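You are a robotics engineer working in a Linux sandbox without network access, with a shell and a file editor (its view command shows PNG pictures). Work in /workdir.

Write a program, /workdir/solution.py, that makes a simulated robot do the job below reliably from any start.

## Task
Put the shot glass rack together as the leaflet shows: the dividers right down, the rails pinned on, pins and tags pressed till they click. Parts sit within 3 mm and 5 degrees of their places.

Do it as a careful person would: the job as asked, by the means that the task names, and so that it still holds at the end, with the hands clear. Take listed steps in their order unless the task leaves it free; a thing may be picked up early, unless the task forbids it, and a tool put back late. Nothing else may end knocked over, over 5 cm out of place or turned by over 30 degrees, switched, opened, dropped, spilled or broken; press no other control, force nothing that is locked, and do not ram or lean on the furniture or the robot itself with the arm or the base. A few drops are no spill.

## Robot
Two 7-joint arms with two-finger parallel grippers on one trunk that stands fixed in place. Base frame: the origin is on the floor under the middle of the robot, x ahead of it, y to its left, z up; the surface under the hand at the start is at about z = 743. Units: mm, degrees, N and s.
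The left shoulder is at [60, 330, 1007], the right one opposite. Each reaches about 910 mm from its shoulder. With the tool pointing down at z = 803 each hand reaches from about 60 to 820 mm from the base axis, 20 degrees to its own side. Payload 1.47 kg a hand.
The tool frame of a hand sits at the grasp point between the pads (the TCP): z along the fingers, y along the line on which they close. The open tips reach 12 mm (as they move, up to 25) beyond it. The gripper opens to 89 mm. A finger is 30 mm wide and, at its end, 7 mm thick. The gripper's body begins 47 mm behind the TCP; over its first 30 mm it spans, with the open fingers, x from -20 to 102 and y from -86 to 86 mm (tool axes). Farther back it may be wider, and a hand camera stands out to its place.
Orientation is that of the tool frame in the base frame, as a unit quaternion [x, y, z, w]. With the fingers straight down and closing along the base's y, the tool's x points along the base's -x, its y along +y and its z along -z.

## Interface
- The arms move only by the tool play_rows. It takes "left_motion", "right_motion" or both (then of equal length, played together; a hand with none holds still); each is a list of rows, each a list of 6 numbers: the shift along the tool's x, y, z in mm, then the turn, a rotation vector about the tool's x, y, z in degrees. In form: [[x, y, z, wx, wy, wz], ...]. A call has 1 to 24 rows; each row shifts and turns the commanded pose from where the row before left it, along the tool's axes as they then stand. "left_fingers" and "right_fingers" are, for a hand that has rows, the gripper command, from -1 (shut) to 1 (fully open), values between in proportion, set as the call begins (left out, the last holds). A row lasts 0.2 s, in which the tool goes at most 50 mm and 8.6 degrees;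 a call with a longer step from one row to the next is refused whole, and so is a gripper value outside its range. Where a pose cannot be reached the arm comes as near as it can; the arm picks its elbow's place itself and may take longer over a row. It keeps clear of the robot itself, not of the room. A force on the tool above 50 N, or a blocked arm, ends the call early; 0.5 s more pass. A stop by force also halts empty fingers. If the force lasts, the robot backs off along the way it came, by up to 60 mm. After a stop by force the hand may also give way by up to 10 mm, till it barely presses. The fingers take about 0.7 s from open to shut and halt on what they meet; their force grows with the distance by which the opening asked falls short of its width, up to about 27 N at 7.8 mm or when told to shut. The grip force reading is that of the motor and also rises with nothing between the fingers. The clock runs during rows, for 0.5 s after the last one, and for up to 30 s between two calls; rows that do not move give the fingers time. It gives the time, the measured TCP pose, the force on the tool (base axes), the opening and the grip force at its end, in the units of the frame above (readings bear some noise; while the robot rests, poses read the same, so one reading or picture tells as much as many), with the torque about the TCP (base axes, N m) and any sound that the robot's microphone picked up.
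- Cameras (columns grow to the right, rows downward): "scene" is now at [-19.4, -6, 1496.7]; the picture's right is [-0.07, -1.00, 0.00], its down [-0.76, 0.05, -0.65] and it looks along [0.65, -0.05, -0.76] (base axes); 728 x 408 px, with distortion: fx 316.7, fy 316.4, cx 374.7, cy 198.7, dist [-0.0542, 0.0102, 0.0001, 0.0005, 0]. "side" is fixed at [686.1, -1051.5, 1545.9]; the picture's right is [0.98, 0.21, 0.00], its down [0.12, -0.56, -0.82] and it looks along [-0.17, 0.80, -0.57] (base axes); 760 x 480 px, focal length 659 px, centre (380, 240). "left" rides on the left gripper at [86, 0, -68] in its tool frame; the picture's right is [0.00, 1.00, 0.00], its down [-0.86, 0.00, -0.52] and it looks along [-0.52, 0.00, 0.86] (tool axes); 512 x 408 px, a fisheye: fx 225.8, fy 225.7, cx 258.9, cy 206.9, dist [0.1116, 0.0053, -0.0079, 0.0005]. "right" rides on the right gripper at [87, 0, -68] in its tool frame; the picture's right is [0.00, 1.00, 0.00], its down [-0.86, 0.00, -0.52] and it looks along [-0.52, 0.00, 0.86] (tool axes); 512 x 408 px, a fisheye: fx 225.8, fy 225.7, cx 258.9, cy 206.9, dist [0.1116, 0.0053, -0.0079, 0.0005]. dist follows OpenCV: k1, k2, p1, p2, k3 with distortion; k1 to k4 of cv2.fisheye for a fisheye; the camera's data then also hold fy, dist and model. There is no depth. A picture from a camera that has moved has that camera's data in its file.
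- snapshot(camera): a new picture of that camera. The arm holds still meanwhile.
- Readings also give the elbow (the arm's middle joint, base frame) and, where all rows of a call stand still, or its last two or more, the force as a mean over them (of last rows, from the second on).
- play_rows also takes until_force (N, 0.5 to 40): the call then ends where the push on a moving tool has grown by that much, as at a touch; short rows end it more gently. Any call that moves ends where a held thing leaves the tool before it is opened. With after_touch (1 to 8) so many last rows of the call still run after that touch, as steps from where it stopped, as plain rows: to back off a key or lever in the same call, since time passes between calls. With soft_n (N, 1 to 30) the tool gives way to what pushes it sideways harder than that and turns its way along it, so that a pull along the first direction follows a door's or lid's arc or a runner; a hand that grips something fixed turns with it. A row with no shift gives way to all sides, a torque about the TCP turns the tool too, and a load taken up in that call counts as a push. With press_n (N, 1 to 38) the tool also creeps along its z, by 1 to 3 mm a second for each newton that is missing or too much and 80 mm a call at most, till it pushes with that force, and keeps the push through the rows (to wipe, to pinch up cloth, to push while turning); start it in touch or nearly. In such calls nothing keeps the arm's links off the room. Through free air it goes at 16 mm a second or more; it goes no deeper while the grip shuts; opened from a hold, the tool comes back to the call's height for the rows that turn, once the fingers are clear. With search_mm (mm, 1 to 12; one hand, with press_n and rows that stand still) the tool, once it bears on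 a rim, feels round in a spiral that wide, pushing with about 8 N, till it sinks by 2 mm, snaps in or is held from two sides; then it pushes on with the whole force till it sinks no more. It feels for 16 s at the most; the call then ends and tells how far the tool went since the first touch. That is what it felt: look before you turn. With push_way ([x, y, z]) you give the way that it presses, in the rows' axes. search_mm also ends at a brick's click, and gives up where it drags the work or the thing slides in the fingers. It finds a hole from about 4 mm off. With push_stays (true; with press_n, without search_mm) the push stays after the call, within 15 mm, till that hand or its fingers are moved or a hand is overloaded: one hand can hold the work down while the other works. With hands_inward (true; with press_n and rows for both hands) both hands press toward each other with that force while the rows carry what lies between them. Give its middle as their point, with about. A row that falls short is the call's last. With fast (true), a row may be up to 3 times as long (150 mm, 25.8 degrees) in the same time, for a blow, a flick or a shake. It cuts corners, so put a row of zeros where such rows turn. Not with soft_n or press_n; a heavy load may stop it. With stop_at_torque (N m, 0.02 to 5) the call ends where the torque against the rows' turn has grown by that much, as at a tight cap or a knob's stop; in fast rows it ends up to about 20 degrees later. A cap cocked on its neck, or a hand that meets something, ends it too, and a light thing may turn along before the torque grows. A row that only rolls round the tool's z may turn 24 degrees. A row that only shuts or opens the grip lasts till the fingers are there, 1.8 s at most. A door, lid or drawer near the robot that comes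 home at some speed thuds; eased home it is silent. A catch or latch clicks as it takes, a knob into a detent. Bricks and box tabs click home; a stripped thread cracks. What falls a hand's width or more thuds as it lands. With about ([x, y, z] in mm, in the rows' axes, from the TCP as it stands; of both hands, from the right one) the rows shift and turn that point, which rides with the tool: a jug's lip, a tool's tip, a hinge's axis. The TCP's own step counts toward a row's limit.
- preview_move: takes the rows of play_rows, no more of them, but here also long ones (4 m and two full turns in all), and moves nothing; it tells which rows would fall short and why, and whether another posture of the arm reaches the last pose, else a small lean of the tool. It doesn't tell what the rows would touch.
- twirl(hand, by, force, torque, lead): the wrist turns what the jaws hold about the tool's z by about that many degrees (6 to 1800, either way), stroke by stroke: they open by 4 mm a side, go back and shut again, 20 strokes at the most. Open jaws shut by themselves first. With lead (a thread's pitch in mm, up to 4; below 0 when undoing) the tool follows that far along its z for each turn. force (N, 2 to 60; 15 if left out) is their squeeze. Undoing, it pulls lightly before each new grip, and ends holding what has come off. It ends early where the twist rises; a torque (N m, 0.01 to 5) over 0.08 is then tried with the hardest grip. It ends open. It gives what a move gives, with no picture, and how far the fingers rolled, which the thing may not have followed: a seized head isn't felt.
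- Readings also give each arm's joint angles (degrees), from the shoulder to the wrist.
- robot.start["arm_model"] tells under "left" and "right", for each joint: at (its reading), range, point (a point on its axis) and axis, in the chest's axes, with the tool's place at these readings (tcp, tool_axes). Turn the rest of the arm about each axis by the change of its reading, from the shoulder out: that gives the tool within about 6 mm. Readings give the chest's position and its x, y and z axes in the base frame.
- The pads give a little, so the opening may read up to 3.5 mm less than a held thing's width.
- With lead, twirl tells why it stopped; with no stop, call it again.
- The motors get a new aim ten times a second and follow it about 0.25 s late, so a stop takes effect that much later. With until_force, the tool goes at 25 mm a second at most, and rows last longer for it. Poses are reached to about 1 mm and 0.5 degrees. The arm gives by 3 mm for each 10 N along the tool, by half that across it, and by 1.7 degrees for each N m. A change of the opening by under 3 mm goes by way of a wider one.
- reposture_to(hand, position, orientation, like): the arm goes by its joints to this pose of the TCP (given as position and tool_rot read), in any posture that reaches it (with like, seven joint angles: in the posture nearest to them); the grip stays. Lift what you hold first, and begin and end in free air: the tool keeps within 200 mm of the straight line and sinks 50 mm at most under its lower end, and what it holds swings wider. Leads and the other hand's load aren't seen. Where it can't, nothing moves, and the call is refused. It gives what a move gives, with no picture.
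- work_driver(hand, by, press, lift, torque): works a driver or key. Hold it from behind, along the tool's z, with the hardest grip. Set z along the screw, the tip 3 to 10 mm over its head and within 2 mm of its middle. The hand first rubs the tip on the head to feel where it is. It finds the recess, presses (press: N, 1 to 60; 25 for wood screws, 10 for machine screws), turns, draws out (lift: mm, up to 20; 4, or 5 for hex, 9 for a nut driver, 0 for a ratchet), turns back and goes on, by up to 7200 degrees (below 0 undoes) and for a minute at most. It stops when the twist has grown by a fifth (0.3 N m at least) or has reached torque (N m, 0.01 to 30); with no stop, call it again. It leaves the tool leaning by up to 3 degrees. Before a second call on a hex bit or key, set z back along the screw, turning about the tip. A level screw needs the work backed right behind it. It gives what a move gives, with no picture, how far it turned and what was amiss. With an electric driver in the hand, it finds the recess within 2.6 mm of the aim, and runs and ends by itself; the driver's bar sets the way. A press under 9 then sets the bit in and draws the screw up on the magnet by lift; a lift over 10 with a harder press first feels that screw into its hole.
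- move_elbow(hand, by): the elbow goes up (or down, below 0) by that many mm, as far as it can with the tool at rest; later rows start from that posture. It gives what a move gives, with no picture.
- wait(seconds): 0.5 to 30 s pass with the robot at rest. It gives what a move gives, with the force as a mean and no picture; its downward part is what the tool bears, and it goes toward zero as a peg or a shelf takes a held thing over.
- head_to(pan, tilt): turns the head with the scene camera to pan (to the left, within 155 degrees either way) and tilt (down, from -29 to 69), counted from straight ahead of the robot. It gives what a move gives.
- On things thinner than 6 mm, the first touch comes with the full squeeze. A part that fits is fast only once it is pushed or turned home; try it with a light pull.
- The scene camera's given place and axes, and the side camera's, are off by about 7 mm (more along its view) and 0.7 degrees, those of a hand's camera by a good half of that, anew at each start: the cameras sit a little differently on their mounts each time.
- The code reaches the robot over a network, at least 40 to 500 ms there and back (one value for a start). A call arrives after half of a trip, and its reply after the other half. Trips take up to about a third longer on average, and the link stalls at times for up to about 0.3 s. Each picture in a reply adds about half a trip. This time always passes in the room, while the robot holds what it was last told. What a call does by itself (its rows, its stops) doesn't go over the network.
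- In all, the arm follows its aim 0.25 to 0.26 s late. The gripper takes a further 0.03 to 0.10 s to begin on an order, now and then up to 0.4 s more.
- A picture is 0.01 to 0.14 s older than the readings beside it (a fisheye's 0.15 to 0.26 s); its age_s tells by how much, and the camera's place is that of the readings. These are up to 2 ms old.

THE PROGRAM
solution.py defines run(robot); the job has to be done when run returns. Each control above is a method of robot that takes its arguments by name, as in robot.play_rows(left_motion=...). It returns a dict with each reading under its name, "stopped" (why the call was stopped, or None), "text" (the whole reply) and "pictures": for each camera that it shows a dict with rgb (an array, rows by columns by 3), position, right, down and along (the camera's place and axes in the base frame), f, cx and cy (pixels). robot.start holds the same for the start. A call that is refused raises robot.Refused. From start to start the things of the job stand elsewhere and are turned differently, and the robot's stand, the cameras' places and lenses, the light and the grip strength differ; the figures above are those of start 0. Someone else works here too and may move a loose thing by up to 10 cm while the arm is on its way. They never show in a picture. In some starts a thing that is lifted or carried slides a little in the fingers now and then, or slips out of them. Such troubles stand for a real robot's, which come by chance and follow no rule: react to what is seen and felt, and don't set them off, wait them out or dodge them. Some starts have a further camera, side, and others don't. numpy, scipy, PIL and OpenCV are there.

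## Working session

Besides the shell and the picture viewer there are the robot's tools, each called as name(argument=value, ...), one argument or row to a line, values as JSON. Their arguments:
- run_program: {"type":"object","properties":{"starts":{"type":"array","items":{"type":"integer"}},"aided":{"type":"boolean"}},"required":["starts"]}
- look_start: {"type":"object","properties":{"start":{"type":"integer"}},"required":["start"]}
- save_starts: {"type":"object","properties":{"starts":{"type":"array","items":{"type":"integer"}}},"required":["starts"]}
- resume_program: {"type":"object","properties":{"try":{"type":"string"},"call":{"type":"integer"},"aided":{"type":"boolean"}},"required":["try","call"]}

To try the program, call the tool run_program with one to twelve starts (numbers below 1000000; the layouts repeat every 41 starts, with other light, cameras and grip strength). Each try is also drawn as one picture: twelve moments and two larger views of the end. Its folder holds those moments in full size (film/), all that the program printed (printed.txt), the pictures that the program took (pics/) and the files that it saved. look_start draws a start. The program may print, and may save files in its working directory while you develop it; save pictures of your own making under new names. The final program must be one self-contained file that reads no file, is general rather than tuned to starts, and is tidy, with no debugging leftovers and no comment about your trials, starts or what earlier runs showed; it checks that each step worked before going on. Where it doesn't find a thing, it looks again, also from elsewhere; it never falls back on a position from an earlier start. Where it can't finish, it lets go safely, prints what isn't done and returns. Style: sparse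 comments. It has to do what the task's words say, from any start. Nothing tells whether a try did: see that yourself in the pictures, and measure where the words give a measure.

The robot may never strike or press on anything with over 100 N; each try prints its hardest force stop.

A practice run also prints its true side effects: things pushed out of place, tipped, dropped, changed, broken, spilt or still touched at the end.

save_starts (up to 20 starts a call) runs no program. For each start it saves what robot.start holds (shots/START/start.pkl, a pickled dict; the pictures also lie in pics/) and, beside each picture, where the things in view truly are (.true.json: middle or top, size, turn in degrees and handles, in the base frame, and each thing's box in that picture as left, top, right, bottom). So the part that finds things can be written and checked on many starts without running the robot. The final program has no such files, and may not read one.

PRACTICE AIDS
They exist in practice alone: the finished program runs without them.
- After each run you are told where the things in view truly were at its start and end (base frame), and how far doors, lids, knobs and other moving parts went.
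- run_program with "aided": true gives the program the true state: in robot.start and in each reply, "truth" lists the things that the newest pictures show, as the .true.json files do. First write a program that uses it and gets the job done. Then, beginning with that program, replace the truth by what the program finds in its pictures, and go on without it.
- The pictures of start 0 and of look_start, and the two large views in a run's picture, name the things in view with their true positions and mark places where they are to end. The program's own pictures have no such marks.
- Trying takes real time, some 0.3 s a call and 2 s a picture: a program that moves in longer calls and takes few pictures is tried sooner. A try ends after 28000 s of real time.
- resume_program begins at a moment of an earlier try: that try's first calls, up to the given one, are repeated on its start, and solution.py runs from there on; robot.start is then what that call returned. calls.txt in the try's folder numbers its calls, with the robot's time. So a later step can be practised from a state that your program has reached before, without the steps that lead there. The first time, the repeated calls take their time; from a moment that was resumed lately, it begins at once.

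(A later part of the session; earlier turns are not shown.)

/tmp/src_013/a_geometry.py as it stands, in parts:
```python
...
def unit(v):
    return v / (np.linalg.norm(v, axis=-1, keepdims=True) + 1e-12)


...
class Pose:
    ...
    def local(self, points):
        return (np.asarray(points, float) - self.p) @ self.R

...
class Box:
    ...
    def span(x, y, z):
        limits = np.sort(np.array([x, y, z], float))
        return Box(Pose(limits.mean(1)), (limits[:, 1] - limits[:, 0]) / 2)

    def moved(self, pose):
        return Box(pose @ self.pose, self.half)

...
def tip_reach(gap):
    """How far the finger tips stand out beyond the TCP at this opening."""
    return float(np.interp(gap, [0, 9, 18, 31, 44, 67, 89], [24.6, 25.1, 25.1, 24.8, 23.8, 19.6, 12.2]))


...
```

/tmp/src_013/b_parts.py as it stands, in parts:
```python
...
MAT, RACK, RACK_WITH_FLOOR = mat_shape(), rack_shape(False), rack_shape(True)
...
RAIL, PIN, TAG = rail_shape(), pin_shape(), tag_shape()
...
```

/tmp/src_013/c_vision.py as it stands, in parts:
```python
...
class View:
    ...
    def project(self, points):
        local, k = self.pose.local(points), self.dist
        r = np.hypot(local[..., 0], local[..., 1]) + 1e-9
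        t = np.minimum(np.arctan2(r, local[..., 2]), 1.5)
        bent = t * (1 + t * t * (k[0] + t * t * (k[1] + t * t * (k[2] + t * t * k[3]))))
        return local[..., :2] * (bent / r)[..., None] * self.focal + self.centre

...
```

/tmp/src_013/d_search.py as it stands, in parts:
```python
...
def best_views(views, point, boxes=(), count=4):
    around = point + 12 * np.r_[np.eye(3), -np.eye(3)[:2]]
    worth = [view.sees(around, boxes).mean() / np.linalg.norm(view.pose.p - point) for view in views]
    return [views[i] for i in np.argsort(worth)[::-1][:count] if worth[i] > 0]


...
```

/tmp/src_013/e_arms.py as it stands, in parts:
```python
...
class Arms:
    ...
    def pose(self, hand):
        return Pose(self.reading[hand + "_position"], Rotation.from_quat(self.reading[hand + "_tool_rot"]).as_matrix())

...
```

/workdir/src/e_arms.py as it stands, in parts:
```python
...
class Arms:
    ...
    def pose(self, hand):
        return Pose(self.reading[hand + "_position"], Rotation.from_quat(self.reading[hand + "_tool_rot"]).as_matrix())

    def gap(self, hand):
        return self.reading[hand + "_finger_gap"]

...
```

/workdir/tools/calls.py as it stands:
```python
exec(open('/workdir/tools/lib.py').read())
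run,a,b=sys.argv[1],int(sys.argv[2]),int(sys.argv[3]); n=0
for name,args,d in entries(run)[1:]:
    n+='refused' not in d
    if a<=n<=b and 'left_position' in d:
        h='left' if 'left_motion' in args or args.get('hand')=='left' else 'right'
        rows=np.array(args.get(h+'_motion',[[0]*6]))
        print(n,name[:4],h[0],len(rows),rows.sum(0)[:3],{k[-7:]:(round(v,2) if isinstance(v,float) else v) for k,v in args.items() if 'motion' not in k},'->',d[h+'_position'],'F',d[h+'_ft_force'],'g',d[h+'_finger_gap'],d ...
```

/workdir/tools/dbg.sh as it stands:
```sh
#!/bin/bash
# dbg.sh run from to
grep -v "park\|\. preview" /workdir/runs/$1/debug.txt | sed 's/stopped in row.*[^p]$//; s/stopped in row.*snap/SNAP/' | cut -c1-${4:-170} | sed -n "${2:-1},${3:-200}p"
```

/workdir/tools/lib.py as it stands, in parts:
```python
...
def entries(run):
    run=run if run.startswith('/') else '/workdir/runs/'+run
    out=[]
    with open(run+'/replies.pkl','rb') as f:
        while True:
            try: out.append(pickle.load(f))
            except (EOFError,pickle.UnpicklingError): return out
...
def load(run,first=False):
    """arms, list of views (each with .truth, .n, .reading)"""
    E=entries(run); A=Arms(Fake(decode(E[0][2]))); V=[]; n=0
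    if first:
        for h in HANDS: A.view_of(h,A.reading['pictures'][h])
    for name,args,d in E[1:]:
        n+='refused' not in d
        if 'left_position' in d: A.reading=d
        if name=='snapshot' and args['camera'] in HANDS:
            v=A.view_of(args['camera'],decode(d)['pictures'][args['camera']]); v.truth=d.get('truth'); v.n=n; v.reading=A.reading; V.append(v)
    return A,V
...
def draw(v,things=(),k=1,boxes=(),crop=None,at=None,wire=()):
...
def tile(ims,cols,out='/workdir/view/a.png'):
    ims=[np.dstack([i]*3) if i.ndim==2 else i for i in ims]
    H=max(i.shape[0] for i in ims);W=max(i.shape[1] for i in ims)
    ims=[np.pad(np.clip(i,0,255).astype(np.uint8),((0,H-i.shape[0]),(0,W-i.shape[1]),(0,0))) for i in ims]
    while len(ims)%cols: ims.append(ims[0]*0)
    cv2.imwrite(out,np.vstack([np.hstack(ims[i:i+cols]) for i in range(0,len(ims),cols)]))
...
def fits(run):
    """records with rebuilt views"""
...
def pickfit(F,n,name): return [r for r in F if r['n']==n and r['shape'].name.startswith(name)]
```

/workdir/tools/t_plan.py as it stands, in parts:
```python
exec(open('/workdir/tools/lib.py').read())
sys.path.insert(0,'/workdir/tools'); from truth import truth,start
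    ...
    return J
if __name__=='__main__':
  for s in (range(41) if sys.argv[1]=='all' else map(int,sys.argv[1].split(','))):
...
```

View /workdir/view/a.png

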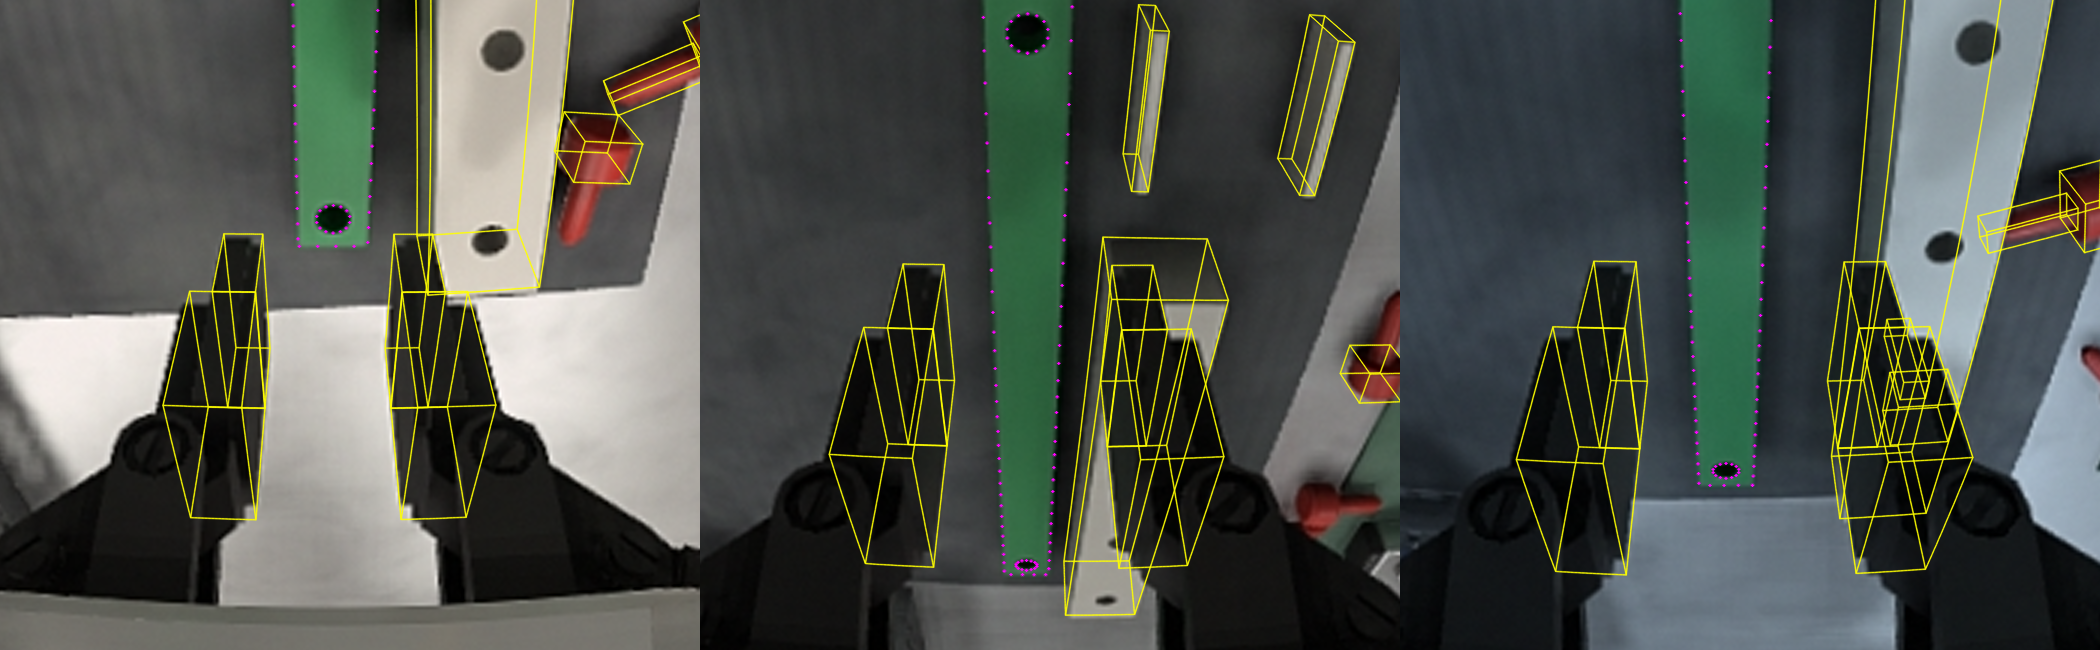

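```bash
cd /workdir && for s in 4 11 17 35; do echo == $s; tools/dbg.sh 013_start$s 1 2000 150 | grep -v "search\|^\[[^]]*\]      \|FILL\|   \. #" | grep -B5 "grasp missed" | grep -v "locate_rack\|misplacement"; done; grep -h "shoved" runs/013_*/debug.txt | grep -c True; grep -l "shoved True" runs/013_*/debug.txt
```

```text
== 4
[#498 p97 883s]     feel right False rest [ -0.7 -40.1  -0.7] F [-0.2, -1.9, 0.0]
[#499 p97 884s]  shoved True
[#509 p100 900s]  choose pin [ 684.8 -380.2  751.2] right MOVE w 18 gap 34 aside 0 lean 0 yaw -75 cost 17.5
[#513 p101 912s]     recheck pin q0.88 [ 685.1 -380.3  751.1] yaw 14.5 tilt 76.2 | err [ 0. -0.  1.] y115 t77 moved [ 0.3 -0.1 -0.   0.  -0.  -1.1] 0s
[#515 p101 917s]     feel right False rest [-1.  -0.7 -4.8] F [-0.5, 0.5, 0.9]
[#527 p104 936s] PRINT Trying again: the grasp missed the pin.
[#527 p104 936s]  choose pin [ 684.9 -380.1  751. ] right MOVE w 18 gap 23 aside 0 lean 0 yaw -75 cost 21.3
[#538 p107 957s]  choose pin [ 684.9 -380.3  750.9] right MOVE w 37 gap 53 aside 0 lean 0 yaw 176 cost 17.5
[#541 p108 967s]     recheck pin q0.96 [ 684.9 -380.2  750.9] yaw 14.6 tilt 78.2 | err [-0. -0.  1.] y115 t77 moved [-0.   0.1 -0.  -0.1 -0.   0.2] 0s
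[#543 p108 971s]     feel right False rest [ 0.3  0.2 -9.3] F [0.0, 0.0, 0.8]
[#555 p111 988s] PRINT Trying again: the grasp missed the pin.
== 11
[#34 p10 44s] calibrated [600.8 -62.2 743.1] yaw 5.5 tilt 0.1 [array([-4.1,  1.5, -1. ,  0.3, -0. ,  0.4]), array([-2.2,  3.2, -1.3, -0. ,  0.1, -0.2]
[#69 p21 116s]  choose long divider [607.4  62.9 768.3] left FIT w 3 gap 19 aside 0 lean 0 yaw 177 cost 5.3
[#72 p22 151s]     recheck long divider q0.88 [606.9  62.6 768.2] yaw -3.0 tilt 29.2 | err [-1.  1.  1.] y-3 t29 moved [-0.5 -0.3 -0.  -0.1 -0.1 -0.1]
[#76 p22 158s]     feel left True rest [ 0.2 -0.9 -0.3] F [-0.1, 0.3, -0.1]
[#77 p22 160s]     feel left True rest [0.1 0.7 1.2] F [-1.2, -0.2, -0.4]
[#90 p25 178s] PRINT Trying again: the grasp missed the long divider.
--
[#390 p72 720s]  choose pin [ 505.9 -451.8  747.8] right PASS w 8 gap 24 aside 0 lean 0 yaw 30 cost 8.0
[#396 p73 732s]     recheck pin q0.95 [ 505.9 -451.7  747.7] yaw 119.6 tilt 76.5 | err [-1.  1.  1.] y111 t77 moved [-0.   0.1 -0.1 -0.  -0.   0.4] 0s
[#398 p73 736s]     feel right False rest [-0.3 -0.4 -5. ] F [-0.7, 0.7, 0.0]
[#410 p76 758s] PRINT Trying again: the grasp missed the pin.
== 17
[#304 p57 647s]  choose pin [ 554.8 -454.1  749.6] right PASS w 8 gap 24 aside 0 lean 0 yaw 61 cost 6.7
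[#308 p58 659s]     recheck pin q0.95 [ 555.2 -454.   749.6] yaw 150.8 tilt 91.1 | err [-1.  0.  1.] y-29 t90 moved [ 0.3  0.1 -0.1 -0.   0.  -0.1] 0s
[#310 p58 664s]     feel right False rest [ -0.8  -0.3 -12.6] F [0.6, 1.1, 0.7]
[#322 p61 688s] PRINT Trying again: the grasp missed the pin.
== 35
[#280 p57 578s]  choose pin [ 497.1 -352.5  750.3] right PASS w 8 gap 24 aside 0 lean 0 yaw 162 cost 7.2
[#283 p58 586s]     recheck pin q0.77 [ 498.2 -353.8  750.2] yaw -108.9 tilt 78.6 | err [ 2. -1.  3.] y73 t77 moved [ 1.1 -1.3 -0.1 -0.  -0.  -1.3] 0s
[#285 p58 591s]     feel right False rest [-1.5 -0.5 -6.3] F [-0.6, 0.2, 1.0]
[#297 p61 612s] PRINT Trying again: the grasp missed the pin.
--
[#460 p92 1000s]  choose pin [ 751.7 -278.1  753.8] right MOVE w 18 gap 23 aside 0 lean 0 yaw 45 cost 15.4
[#463 p93 1009s]     recheck pin q0.97 [ 751.9 -278.6  753.7] yaw 134.8 tilt 91.1 | err [ 1. -1.  2.] y135 t90 moved [ 0.1 -0.4 -0.1 -0.   0.  -0. ] 0
[#465 p93 1015s]     feel right True rest [-0.6 -0.5 -0.8] F [0.2, 0.4, -0.8]
[#466 p93 1017s]     feel right False rest [-0.5 -0.2 -5.6] F [-0.1, 0.3, 0.1]
[#480 p96 1045s] PRINT Trying again: the grasp missed the pin.
4
runs/013_start22/debug.txt
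runs/013_start4/debug.txt
```

```bash
cd /workdir && for s in 1 7 11 22 16; do echo == $s; tools/dbg.sh 013_start$s 1 2000 150 | grep "choose\|picked\|pass_on\|lay_aside\|slipped\|thud\|no way\|REFUSED" | grep -B3 "slipped\|no way"; done | cut -c1-140
```

```text
== 1
[#137 p32 252s]  picked True gap 2.9
[#155 p36 281s]  choose short divider [619.1 403.1 770.7] left FIT w 3 gap 19 aside 0 lean 0 yaw 180 cost 3.1
[#168 p37 304s]  picked True gap 2.7
[#173 p37 312s] PRINT Trying again: the short divider slipped from the left hand.
--
[#365 p74 651s]  choose pin [ 592.9 -235.   749.3] right PASS w 8 gap 24 aside 0 lean 0 yaw 172 cost 6.9
[#376 p75 673s]  picked True gap 8.1
[#376 p75 673s]  pass_on right
[#378 p75 676s] PRINT Trying again: the pin slipped from the right hand.
--
[#605 p117 1077s]  picked True gap 9.9
[#621 p121 1104s]  choose tag [ 793.7 -121.7  752.1] right FIT w 10 gap 26 aside 0 lean 30 yaw -162 cost 6.7
[#633 p122 1123s]  picked True gap 10.6
   . REFUSED reposture_to it found no way there; nothing moved
[#659 p127 1169s] PRINT Trying again: it found no way there; nothing moved.
== 7
[#436 p86 772s]  choose pin [ 576.7 -189.6  752.9] right MOVE w 37 gap 53 aside 0 lean 0 yaw 89 cost 12.4
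[#447 p87 792s]  picked True gap 37.8
[#447 p87 792s]  lay_aside right
[#450 p87 801s] PRINT Trying again: the pin slipped from the right hand.
--
[#476 p91 843s]  pass_on right
[#507 p99 895s]  choose tag [ 752.  -190.6  755. ] right FIT w 10 gap 26 aside 0 lean 1 yaw 172 cost 8.0
[#519 p100 915s]  picked True gap 10.2
[#522 p100 919s] PRINT Trying again: the tag slipped from the right hand.
== 11
[#410 p76 758s]  choose pin [ 654.7 -409.   752.6] right PASS w 8 gap 18 aside 0 lean 0 yaw 166 cost 8.3
[#421 p77 782s]  picked True gap 8.1
[#421 p77 782s]  pass_on right
[#423 p77 785s] PRINT Trying again: the pin slipped from the right hand.
--
[#546 p99 1022s]  choose pin [ 549.8 -392.   750.7] right MOVE w 37 gap 53 aside 0 lean 0 yaw 95 cost 12.6
[#558 p100 1043s]  picked True gap 36.7
[#558 p100 1043s]  lay_aside right
[#560 p100 1047s] PRINT Trying again: the pin slipped from the right hand.
--
[#617 p112 1138s]  choose tag [ 706.5 -451.3  752.5] right FIT w 10 gap 26 aside 0 lean 1 yaw -174 cost 3.6
[#629 p113 1159s]  picked True gap 9.8
[#645 p117 1184s]  choose tag [ 830.9 -421.1  752.2] right FIT w 10 gap 26 aside 0 lean 30 yaw 122 cost 6.6
[#657 p118 1205s] PRINT Trying again: the tag slipped from the right hand.
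== 22
[#290 p58 553s]  choose rail [ 570.1 -233.3  749.1] right FIT w 19 gap 35 aside 0 lean 0 yaw 179 cost 4.4
[#303 p59 578s]  picked True gap 18.7
[#317 p63 600s]  choose pin [ 560.2 -264.5  763.8] right FIT w 18 gap 34 aside 0 lean 0 yaw -180 cost 3.5
[#327 p64 622s] PRINT Trying again: the pin slipped from the right hand.
[#327 p64 622s]  choose pin [ 531.  -345.8  747.9] right PASS w 8 gap 24 aside 0 lean 0 yaw 48 cost 7.8
[#339 p65 646s]  picked True gap 7.8
[#339 p65 646s]  pass_on right
[#341 p65 652s] PRINT Trying again: the pin slipped from the right hand.
--
[#460 p87 884s]  choose pin [ 686.3 -288.9  753.1] right MOVE w 37 gap 53 aside 0 lean 0 yaw 90 cost 21.3
[#469 p90 900s]  choose pin [ 559.4 -265.2  763.7] right FIT w 18 gap 34 aside 0 lean 0 yaw -180 cost 3.6
[#483 p91 931s]  picked True gap 17.7
[#485 p91 934s] PRINT Trying again: the pin slipped from the right hand.
== 16
[#88 p22 168s]  choose long divider [619.4 195.9 769.6] left FIT w 3 gap 19 aside 0 lean 0 yaw -180 cost 3.5
[#99 p23 188s]  picked True gap 2.9
[#113 p27 212s]  choose long divider [619.5 231.6 769.8] left FIT w 3 gap 19 aside 0 lean 1 yaw -180 cost 4.0
[#124 p28 232s] PRINT Trying again: the long divider slipped from the left hand.
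--
[#226 p58 527s]  picked True gap 2.8
[#247 p64 565s]  choose short divider [618.8 303.6 770.2] left FIT w 3 gap 19 aside 0 lean 0 yaw -180 cost 3.1
[#260 p65 590s]  picked True gap 2.9
[#264 p65 599s] PRINT Trying again: the short divider slipped from the left hand.
```

```bash
cd /workdir && tools/dbg.sh 013_start4 1 2000 150 | awk '/FILL 10/{f=1} f' | grep -v "search\|FILL" | head -36; python3 tools/calls.py 013_start11 76 82; python3 tools/calls.py 013_start1 640 660 | cut -c1-170; tools/dbg.sh 013_start11 1 2000 150 | grep -A4 "#398\|#90 " | head -14;  tools/dbg.sh 013_start17 1 2000 150 | grep -A5 "#310 p"; tools/dbg.sh 013_start35 1 2000 150 | grep -A5 "#285 p"
```

```text
[#463 p91 807s]  choose NONE
[#473 p94 824s]       pin q0.93 [ 689.2 -375.9  752.5] yaw 20.6 tilt 87.6 | err [0. 0. 1.] y21 t90
[#473 p94 824s]  choose pin [ 689.2 -375.9  752.5] right MOVE w 37 gap 42 aside 0 lean 0 yaw -160 cost 23.8
[#479 p94 842s]     feel right True rest [0.  0.3 0.1] F [0.4, 0.0, -0.9]
   . #480 right [691.9, -345.0, 770.9] F [-0.9, 1.2, -0.2] gap 0.0 
[#480 p94 844s]     feel right False rest [  0.1 -52.2  -0.3] F [-0.9, 1.2, -0.2]
[#481 p94 846s]  shoved True
[#491 p97 862s]       pin q0.93 [ 687.4 -376.4  752.3] yaw 20.7 tilt 87.9 | err [ 0. -0.  0.] y21 t90
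[#491 p97 862s]  choose NONE
[#497 p97 880s]     feel right True rest [-0.6 -0.  -0.2] F [-0.1, -0.1, 1.2]
   . #498 right [691.0, -357.6, 771.3] F [-0.2, -1.9, 0.0] gap 0.0 
[#498 p97 883s]     feel right False rest [ -0.7 -40.1  -0.7] F [-0.2, -1.9, 0.0]
[#499 p97 884s]  shoved True
[#509 p100 900s]       pin q0.94 [ 684.8 -380.2  751.2] yaw 15.6 tilt 76.1 | err [-0. -0.  1.] y115 t77
[#509 p100 900s]  choose pin [ 684.8 -380.2  751.2] right MOVE w 18 gap 34 aside 0 lean 0 yaw -75 cost 17.5
[#513 p101 912s]     recheck pin q0.88 [ 685.1 -380.3  751.1] yaw 14.5 tilt 76.2 | err [ 0. -0.  1.] y115 t77 moved [ 0.3 -0.1 -0.   0.  -0.  -1.1] 0s
   . #515 right [691.6, -401.7, 785.5] F [-0.5, 0.5, 0.9] gap 33.8 
[#515 p101 917s]     feel right False rest [-1.  -0.7 -4.8] F [-0.5, 0.5, 0.9]
[#527 p104 936s]       pin q0.96 [ 684.9 -380.1  751. ] yaw 14.8 tilt 75.0 | err [-0. -0.  1.] y115 t77
[#527 p104 936s] PRINT Trying again: the grasp missed the pin.
[#527 p104 936s]  choose pin [ 684.9 -380.1  751. ] right MOVE w 18 gap 23 aside 0 lean 0 yaw -75 cost 21.3
[#538 p107 957s]       pin q0.95 [ 684.9 -380.3  750.9] yaw 14.4 tilt 78.3 | err [-0. -0.  1.] y115 t77
[#538 p107 957s]  choose pin [ 684.9 -380.3  750.9] right MOVE w 37 gap 53 aside 0 lean 0 yaw 176 cost 17.5
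[#541 p108 967s]     recheck pin q0.96 [ 684.9 -380.2  750.9] yaw 14.6 tilt 78.2 | err [-0. -0.  1.] y115 t77 moved [-0.   0.1 -0.  -0.1 -0.   0.2] 0s
   . #543 right [694.9, -382.3, 783.3] F [0.0, 0.0, 0.8] gap 52.7 
[#543 p108 971s]     feel right False rest [ 0.3  0.2 -9.3] F [0.0, 0.0, 0.8]
[#555 p111 988s]       pin q0.95 [ 684.9 -380.   751.2] yaw 14.1 tilt 78.6 | err [-0. -0.  1.] y115 t77
[#555 p111 988s] PRINT Trying again: the grasp missed the pin.
[#555 p111 988s]  choose pin [ 684.9 -380.   751.2] right MOVE w 18 gap 28 aside 0 lean 0 yaw -76 cost 21.1
[#566 p114 1011s]       pin q0.97 [ 684.8 -380.4  750.8] yaw 14.9 tilt 75.6 | err [-0. -0.  1.] y115 t77
[#566 p114 1011s]  choose pin [ 684.8 -380.4  750.8] right MOVE w 18 gap 28 aside 0 lean 0 yaw -75 cost 20.5
[#572 p114 1029s]     feel right True rest [0.2 0.4 0.6] F [-1.0, 0.3, -1.1]
   . #573 right [691.0, -357.6, 771.3] F [-0.7, -1.4, 0.8] gap 0.2 
[#573 p114 1032s]     feel right False rest [ -0.4 -43.7  -0.7] F [-0.7, -1.4, 0.8]
[#574 p114 1033s]  shoved True
[#584 p117 1049s]       pin q0.96 [ 681.1 -383.7  750.8] yaw -1.7 tilt 77.1 | err [0. 0. 1.] y159 t77
76 play l 10 [ 0.3 -0.  21.6] {'l_force': 4} -> [546.2, 56.8, 808.8] F [-0.1, 0.3, -0.1] g 18.6 0.1  
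77 play l 6 [0.3 0.9 5.3] {'l_force': 4} -> [546.3, 55.2, 802.3] F [-1.2, -0.2, -0.4] g 18.6 0.1  
78 play l 3 [0. 0. 0.] {'fingers': -1.0} -> [548.4, 58.0, 806.5] F [-0.4, 3.3, 5.8] g 6.3 26.5  
79 play l 3 [0. 0. 0.] {'fingers': -1.0} -> [548.5, 57.8, 806.8] F [-0.9, 4.5, 5.5] g 5.8 27.2  
80 play l 3 [0. 0. 0.] {'fingers': -0.57} -> [548.9, 57.1, 808.2] F [0.1, -0.2, -0.3] g 18.8 0.0  
81 play l 6 [  0.  -0. -55.] {} -> [545.8, 56.0, 857.9] F [-0.8, 0.3, -1.2] g 18.8 0.1  
641 play l 24 [ 38.7 101.2  95.6] {'fingers': 1.0} -> [383.7, 232.0, 934.5] F [0.6, 0.0, -0.1] g 88.6 0.1  
642 play l 2 [0. 0. 0.] {'fingers': 1.0} -> [383.7, 232.1, 934.6] F [0.2, 0.5, 0.2] g 88.6 0.1  
645 play r 4 [-10.2  -0.3  16.6] {} -> [353.4, 124.4, 836.8] F [-0.5, 0.1, 0.5] g 9.9 28.6  
646 play r 10 [-7.1 -0.2 10.8] {'l_force': 6} -> [353.5, 124.5, 824.7] F [0.5, 0.3, -0.7] g 9.9 28.0  
647 play r 13 [-6.3 -0.1  9.2] {'l_force': 6} -> [353.0, 124.4, 819.7] F [-0.3, -0.2, -0.7] g 9.9 27.8 stopped in row 9 (right hand): the force on the tool changed snap
648 play r 3 [0. 0. 0.] {'fingers': -0.46} -> [353.0, 124.3, 819.7] F [-0.2, 0.0, 0.3] g 23.7 0.1  
649 play r 6 [  0.  -0. -55.] {} -> [325.9, 124.3, 868.3] F [1.0, -0.6, 0.5] g 23.7 0.1  
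653 play l 24 [ 52.7 330.6 -88.3] {'fingers': 1.0} -> [416.5, 28.8, 999.6] F [0.0, 0.1, 0.3] g 88.6 0.1  
654 play l 8 [ 5.7 42.3 96.1] {'fingers': 1.0} -> [406.4, -12.7, 904.1] F [0.4, 0.4, -0.2] g 88.6 0.0  
659 play r 5 [  66.1   -0.2 -113.9] {} -> [323.8, 124.5, 957.2] F [-0.1, 0.1, 0.7] g 23.7 0.0  
[#90 p25 178s]   search long divider 2 6s
[#90 p25 178s]       long divider q0.87 [619.  131.7 770. ] yaw -0.2 tilt 0.4 | err [0. 1. 0.] y0 t0
[#90 p25 178s]       long divider q0.78 [609.7  54.9 771.2] yaw 177.0 tilt 0.2 | err [-0.  1.  1.] y-3 t0
[#90 p25 178s] PRINT Trying again: the grasp missed the long divider.
[#90 p25 178s]  choose long divider [609.7  54.9 771.2] left FIT w 3 gap 19 aside 0 lean 0 yaw 177 cost 4.4
[#94 p26 191s]     recheck long divider q0.86 [609.6  54.7 771.2] yaw 176.8 tilt 0.6 | err [-0.  1.  1.] y-3 t0 moved [-0.1 -0.2  0.   0.5  0.  -0.2] 
[#96 p26 196s]     feel left True rest [-0.2 -0.2  1. ] F [0.1, 0.8, -0.3]
[#97 p26 198s]     feel left True rest [-1.4 -0.9 -0.3] F [0.1, 0.7, 0.5]
[#102 p26 205s]  picked True gap 2.6
--
   . #398 right [496.1, -457.2, 776.2] F [-0.7, 0.7, 0.0] gap 23.5 
[#398 p73 736s]     feel right False rest [-0.3 -0.4 -5. ] F [-0.7, 0.7, 0.0]
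[#410 p76 758s]   search pin 2 3s
[#410 p76 758s]       pin q0.91 [ 506.1 -452.   747.3] yaw 120.4 tilt 77.3 | err [-1.  1.  0.] y111 t77
[#310 p58 664s]     feel right False rest [ -0.8  -0.3 -12.6] F [0.6, 1.1, 0.7]
[#322 p61 688s]   search pin 3 4s
[#322 p61 688s]       pin q0.95 [ 667.5 -410.5  753.4] yaw -145.8 tilt 90.1 | err [-0. -0.  1.] y-146 t90
[#322 p61 688s]       pin q0.94 [ 611.1 -404.4  753. ] yaw 105.2 tilt 88.0 | err [-1. -0.  1.] y105 t90
[#322 p61 688s]       pin q0.91 [ 555.2 -454.2  749.6] yaw 150.8 tilt 91.0 | err [-1. -0.  1.] y-29 t90
[#322 p61 688s] PRINT Trying again: the grasp missed the pin.
[#285 p58 591s]     feel right False rest [-1.5 -0.5 -6.3] F [-0.6, 0.2, 1.0]
[#297 p61 612s]   search pin 1 2s
[#297 p61 612s]       pin q0.91 [ 497.8 -353.7  747.8] yaw -107.6 tilt 79.4 | err [ 2. -1.  1.] y73 t77
[#297 p61 612s] PRINT Trying again: the grasp missed the pin.
[#297 p61 612s] FILL 7 pin
[#297 p61 612s]  choose pin [ 646.1 -351.8  748.5] right PASS w 8 gap 24 aside 0 lean 0 yaw 163 cost 8.6
```

```bash
cd /workdir && cat > tools/t_miss.py <<'E'
exec(open('/workdir/tools/lib.py').read())
def reading(run,k):
    n=0
    for name,args,d in entries(run)[1:]:
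        n+='refused' not in d
        if n==k: return d
def miss(run,n,k,name,hand='right',zoom=5):
    F=fits(run); r=pickfit(F,n,name)[0]; v=r['views'][0]; d=reading(run,k)
    P=Pose(d[hand+'_position'],Rotation.from_quat(d[hand+'_tool_rot']).as_matrix()); g=d[hand+'_finger_gap']; t=tip_reach(g)
    W=[Box.span((-15,15),(s*g/2,s*(g/2+7.2)),(t-.1,t)).moved(P) for s in (-1,1)]
    print(run,'thing in tool',P.local(r['result'][0].pose.p),'tips z',P((0,0,t))[2])
    return draw(v,r['result'],zoom,wire=W,crop=250)
if __name__=='__main__':
    ims=[miss('013_start11',396,398,'pin'),miss('013_start17',308,310,'pin'),miss('013_start35',283,285,'pin'),miss('013_start35',463,466,'pin')]
    F=fits('013_start17'); r=[r for r in F if r['shape'] is PIN and len(r['views'])==2][0]
    for v in r['views']:
        ims.append(draw(v,[],5,crop=250,at=r['thing'].pose.p))
    r=[r for r in F if r['shape'] is PIN and len(r['views'])==2][2]
    v=r['views'][1]
    ims.append(draw(v,[],5,crop=250,at=r['thing'].pose((0,0,25))))
    ims.append(draw(v,[],5,crop=250,at=r['thing'].pose((0,0,25)),wire=[b for b in v.grippers[8:] if b.half.max()<14 or b.half[0]==15]))
    tile(ims,4)
E
python3 tools/t_miss.py
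```

```text
013_start11 thing in tool [-11.2  -0.1  28.6] tips z 751.2273224855916
013_start17 thing in tool [-12.8   0.6  37. ] tips z 761.5409687432098
013_start35 thing in tool [-13.3   1.   27.9] tips z 753.1315883777962
013_start35 thing in tool [12.5  0.  24.4] tips z 753.2231575431892
```

View /workdir/view/a.png

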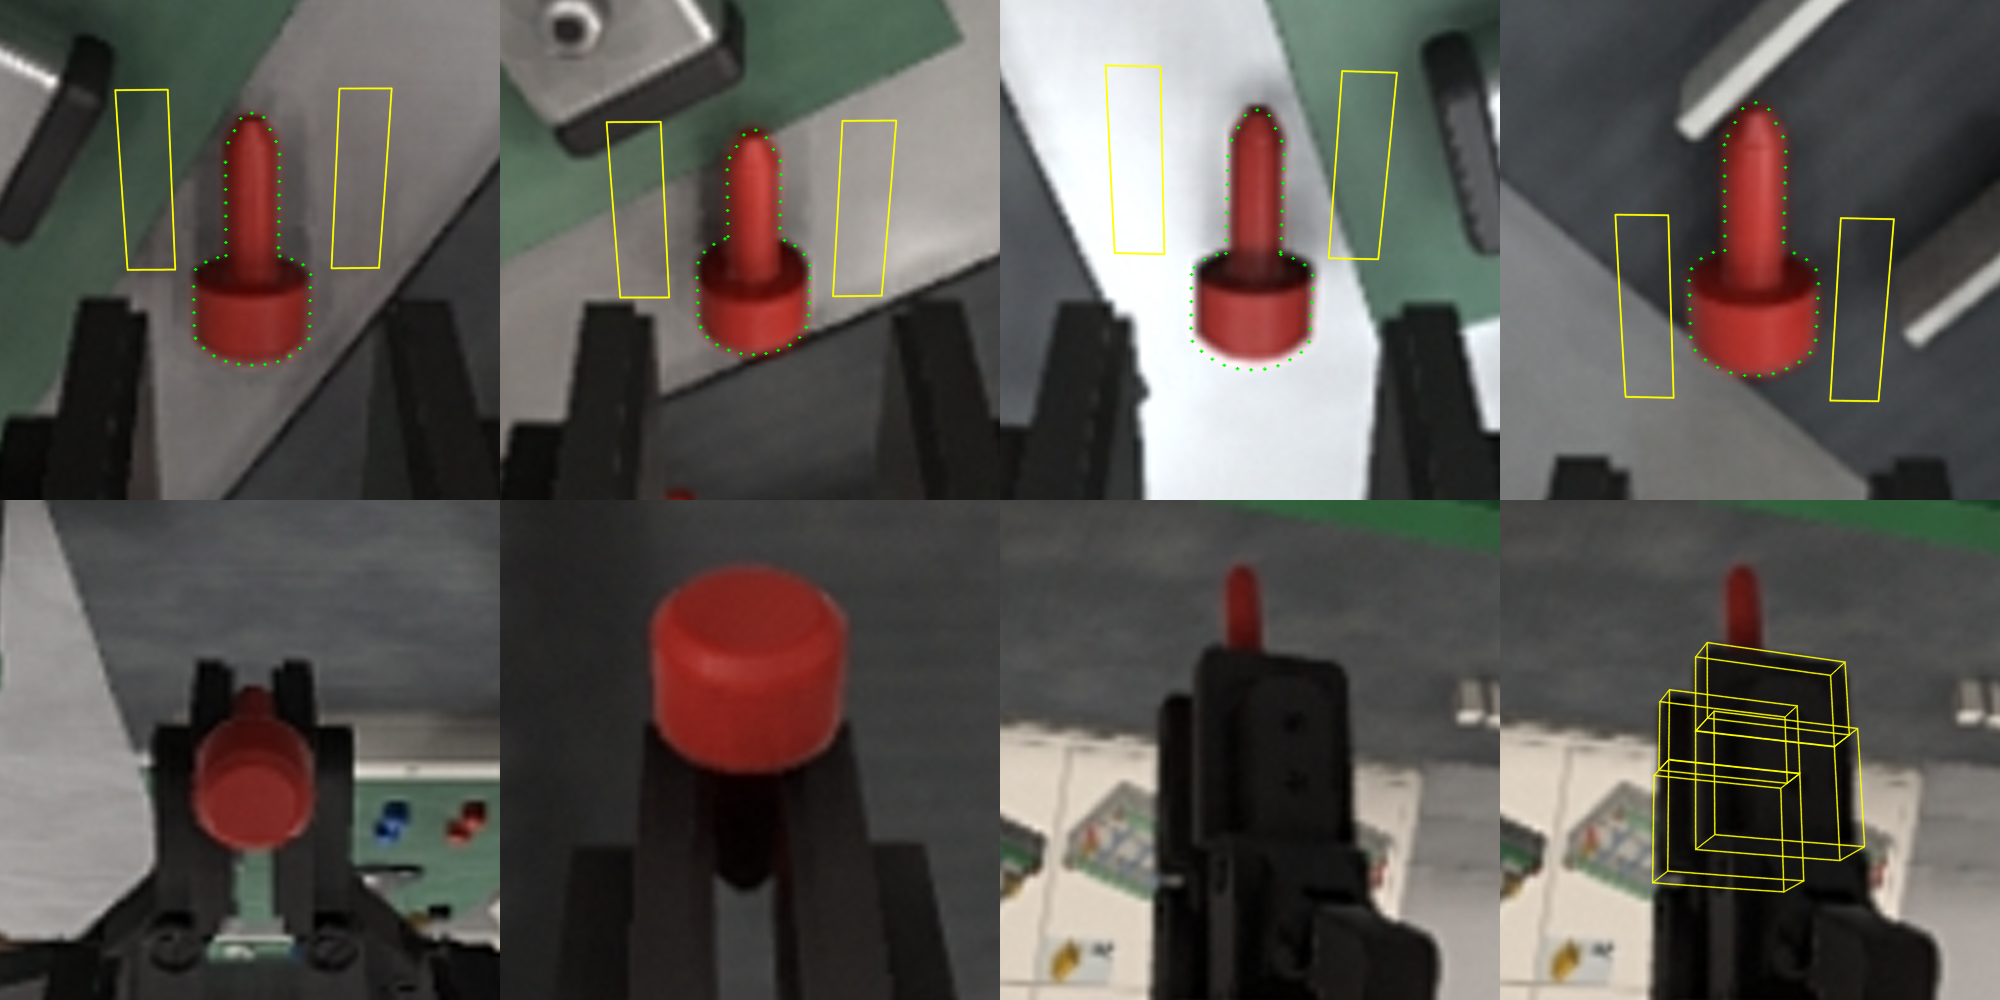

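```bash
cd /workdir && python3 - <<'E'
exec(open('tools/t_miss.py').read().split("if __name__")[0])
cands=[]
for run in ('013_start17','013_start32','013_start8'):
    for r in fits(run):
        if len(r['views'])!=2: continue
        for v in r['views']:
            b=v.grippers[8]; c=(v.grippers[8].pose.p+v.grippers[12].pose.p)/2
            e=(v.pose.p-c)@b.pose.R
            cands.append((abs(unit(e)[0])-np.linalg.norm(e)/2000,v,Pose(c,b.pose.R),np.linalg.norm(v.grippers[8].pose.p-v.grippers[12].pose.p)-7.2,e))
cands.sort(key=lambda c:-c[0])
ims=[]; seen=set()
for _,v,P,g,e in cands:
    if v.n in seen: continue
    seen.add(v.n)
    ys,zs=np.arange(-40,40,.16),np.arange(-50,22,.16)
    pts=P(np.stack([np.zeros((len(zs),len(ys))),*np.meshgrid(ys,zs)],-1))
    uv=v.project(pts).astype(np.float32)
    im=cv2.remap(v.rgb,uv,None,cv2.INTER_CUBIC)[...,::-1]
    im=(255*(im/255.)**.6).astype(np.uint8).copy()
    for s in (-1,1):
        for t in (0,7.2,11,15,22):
            x=int((s*(g/2+t)+40)/.16); im[::6,min(max(x,0),499)]=(0,255,255)
    for h in (0,6,16,40): im[int((8-h+50)/.16),::6]=(0,255,255)
    ims.append(im); print(v.n,e,round(g,1))
    if len(ims)==4: break
# top-down mosaic of the neighbour's corner in mat coordinates
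for run in ('013_start17','013_start35'):
    F=fits(run); mat=[r for r in F if r['shape'] is MAT][0]['result'][0].pose
    r=[r for r in F if r['shape'] is PIN and r['kind']=='search'][0]
    for v in best_views(r['views'],mat((-115,-410,0)))[:2]:
        xs,ys=np.arange(45,-225,-.6),np.arange(-320,-620,-.6)
        Yg,Xg=np.meshgrid(ys,xs)
        uv=v.project(mat(np.stack([Xg,Yg,0*Xg+18],-1))).astype(np.float32)
        im=cv2.remap(v.rgb,uv,None,cv2.INTER_CUBIC)[...,::-1].copy()
        for x in range(-200,45,50): im[int((45-x)/.6),::6]=(0,255,255); cv2.putText(im,str(x),(0,int((45-x)/.6)),0,.4,(0,0,255),1)
        for y in range(-350,-620,-50): im[::6,int((-320-y)/.6)]=(0,255,255); cv2.putText(im,str(y),(int((-320-y)/.6),12),0,.4,(0,0,255),1)
        ims.append(im); print(mat.local(v.pose.p))
tile(ims,4)
E
```

```text
349 [-83.8  -1.3  -5.5] 32.6
341 [-84.9  -5.8  -2.6] 31.7
479 [-84.6  -1.9  -6.4] 31.9
452 [-84.8  -6.8  -2.8] 31.5
[  -5.3 -274.9  218.7]
[-257.  -242.3  217.1]
[ -11.2 -279.3  214.9]
[-246.6 -239.   215. ]
```

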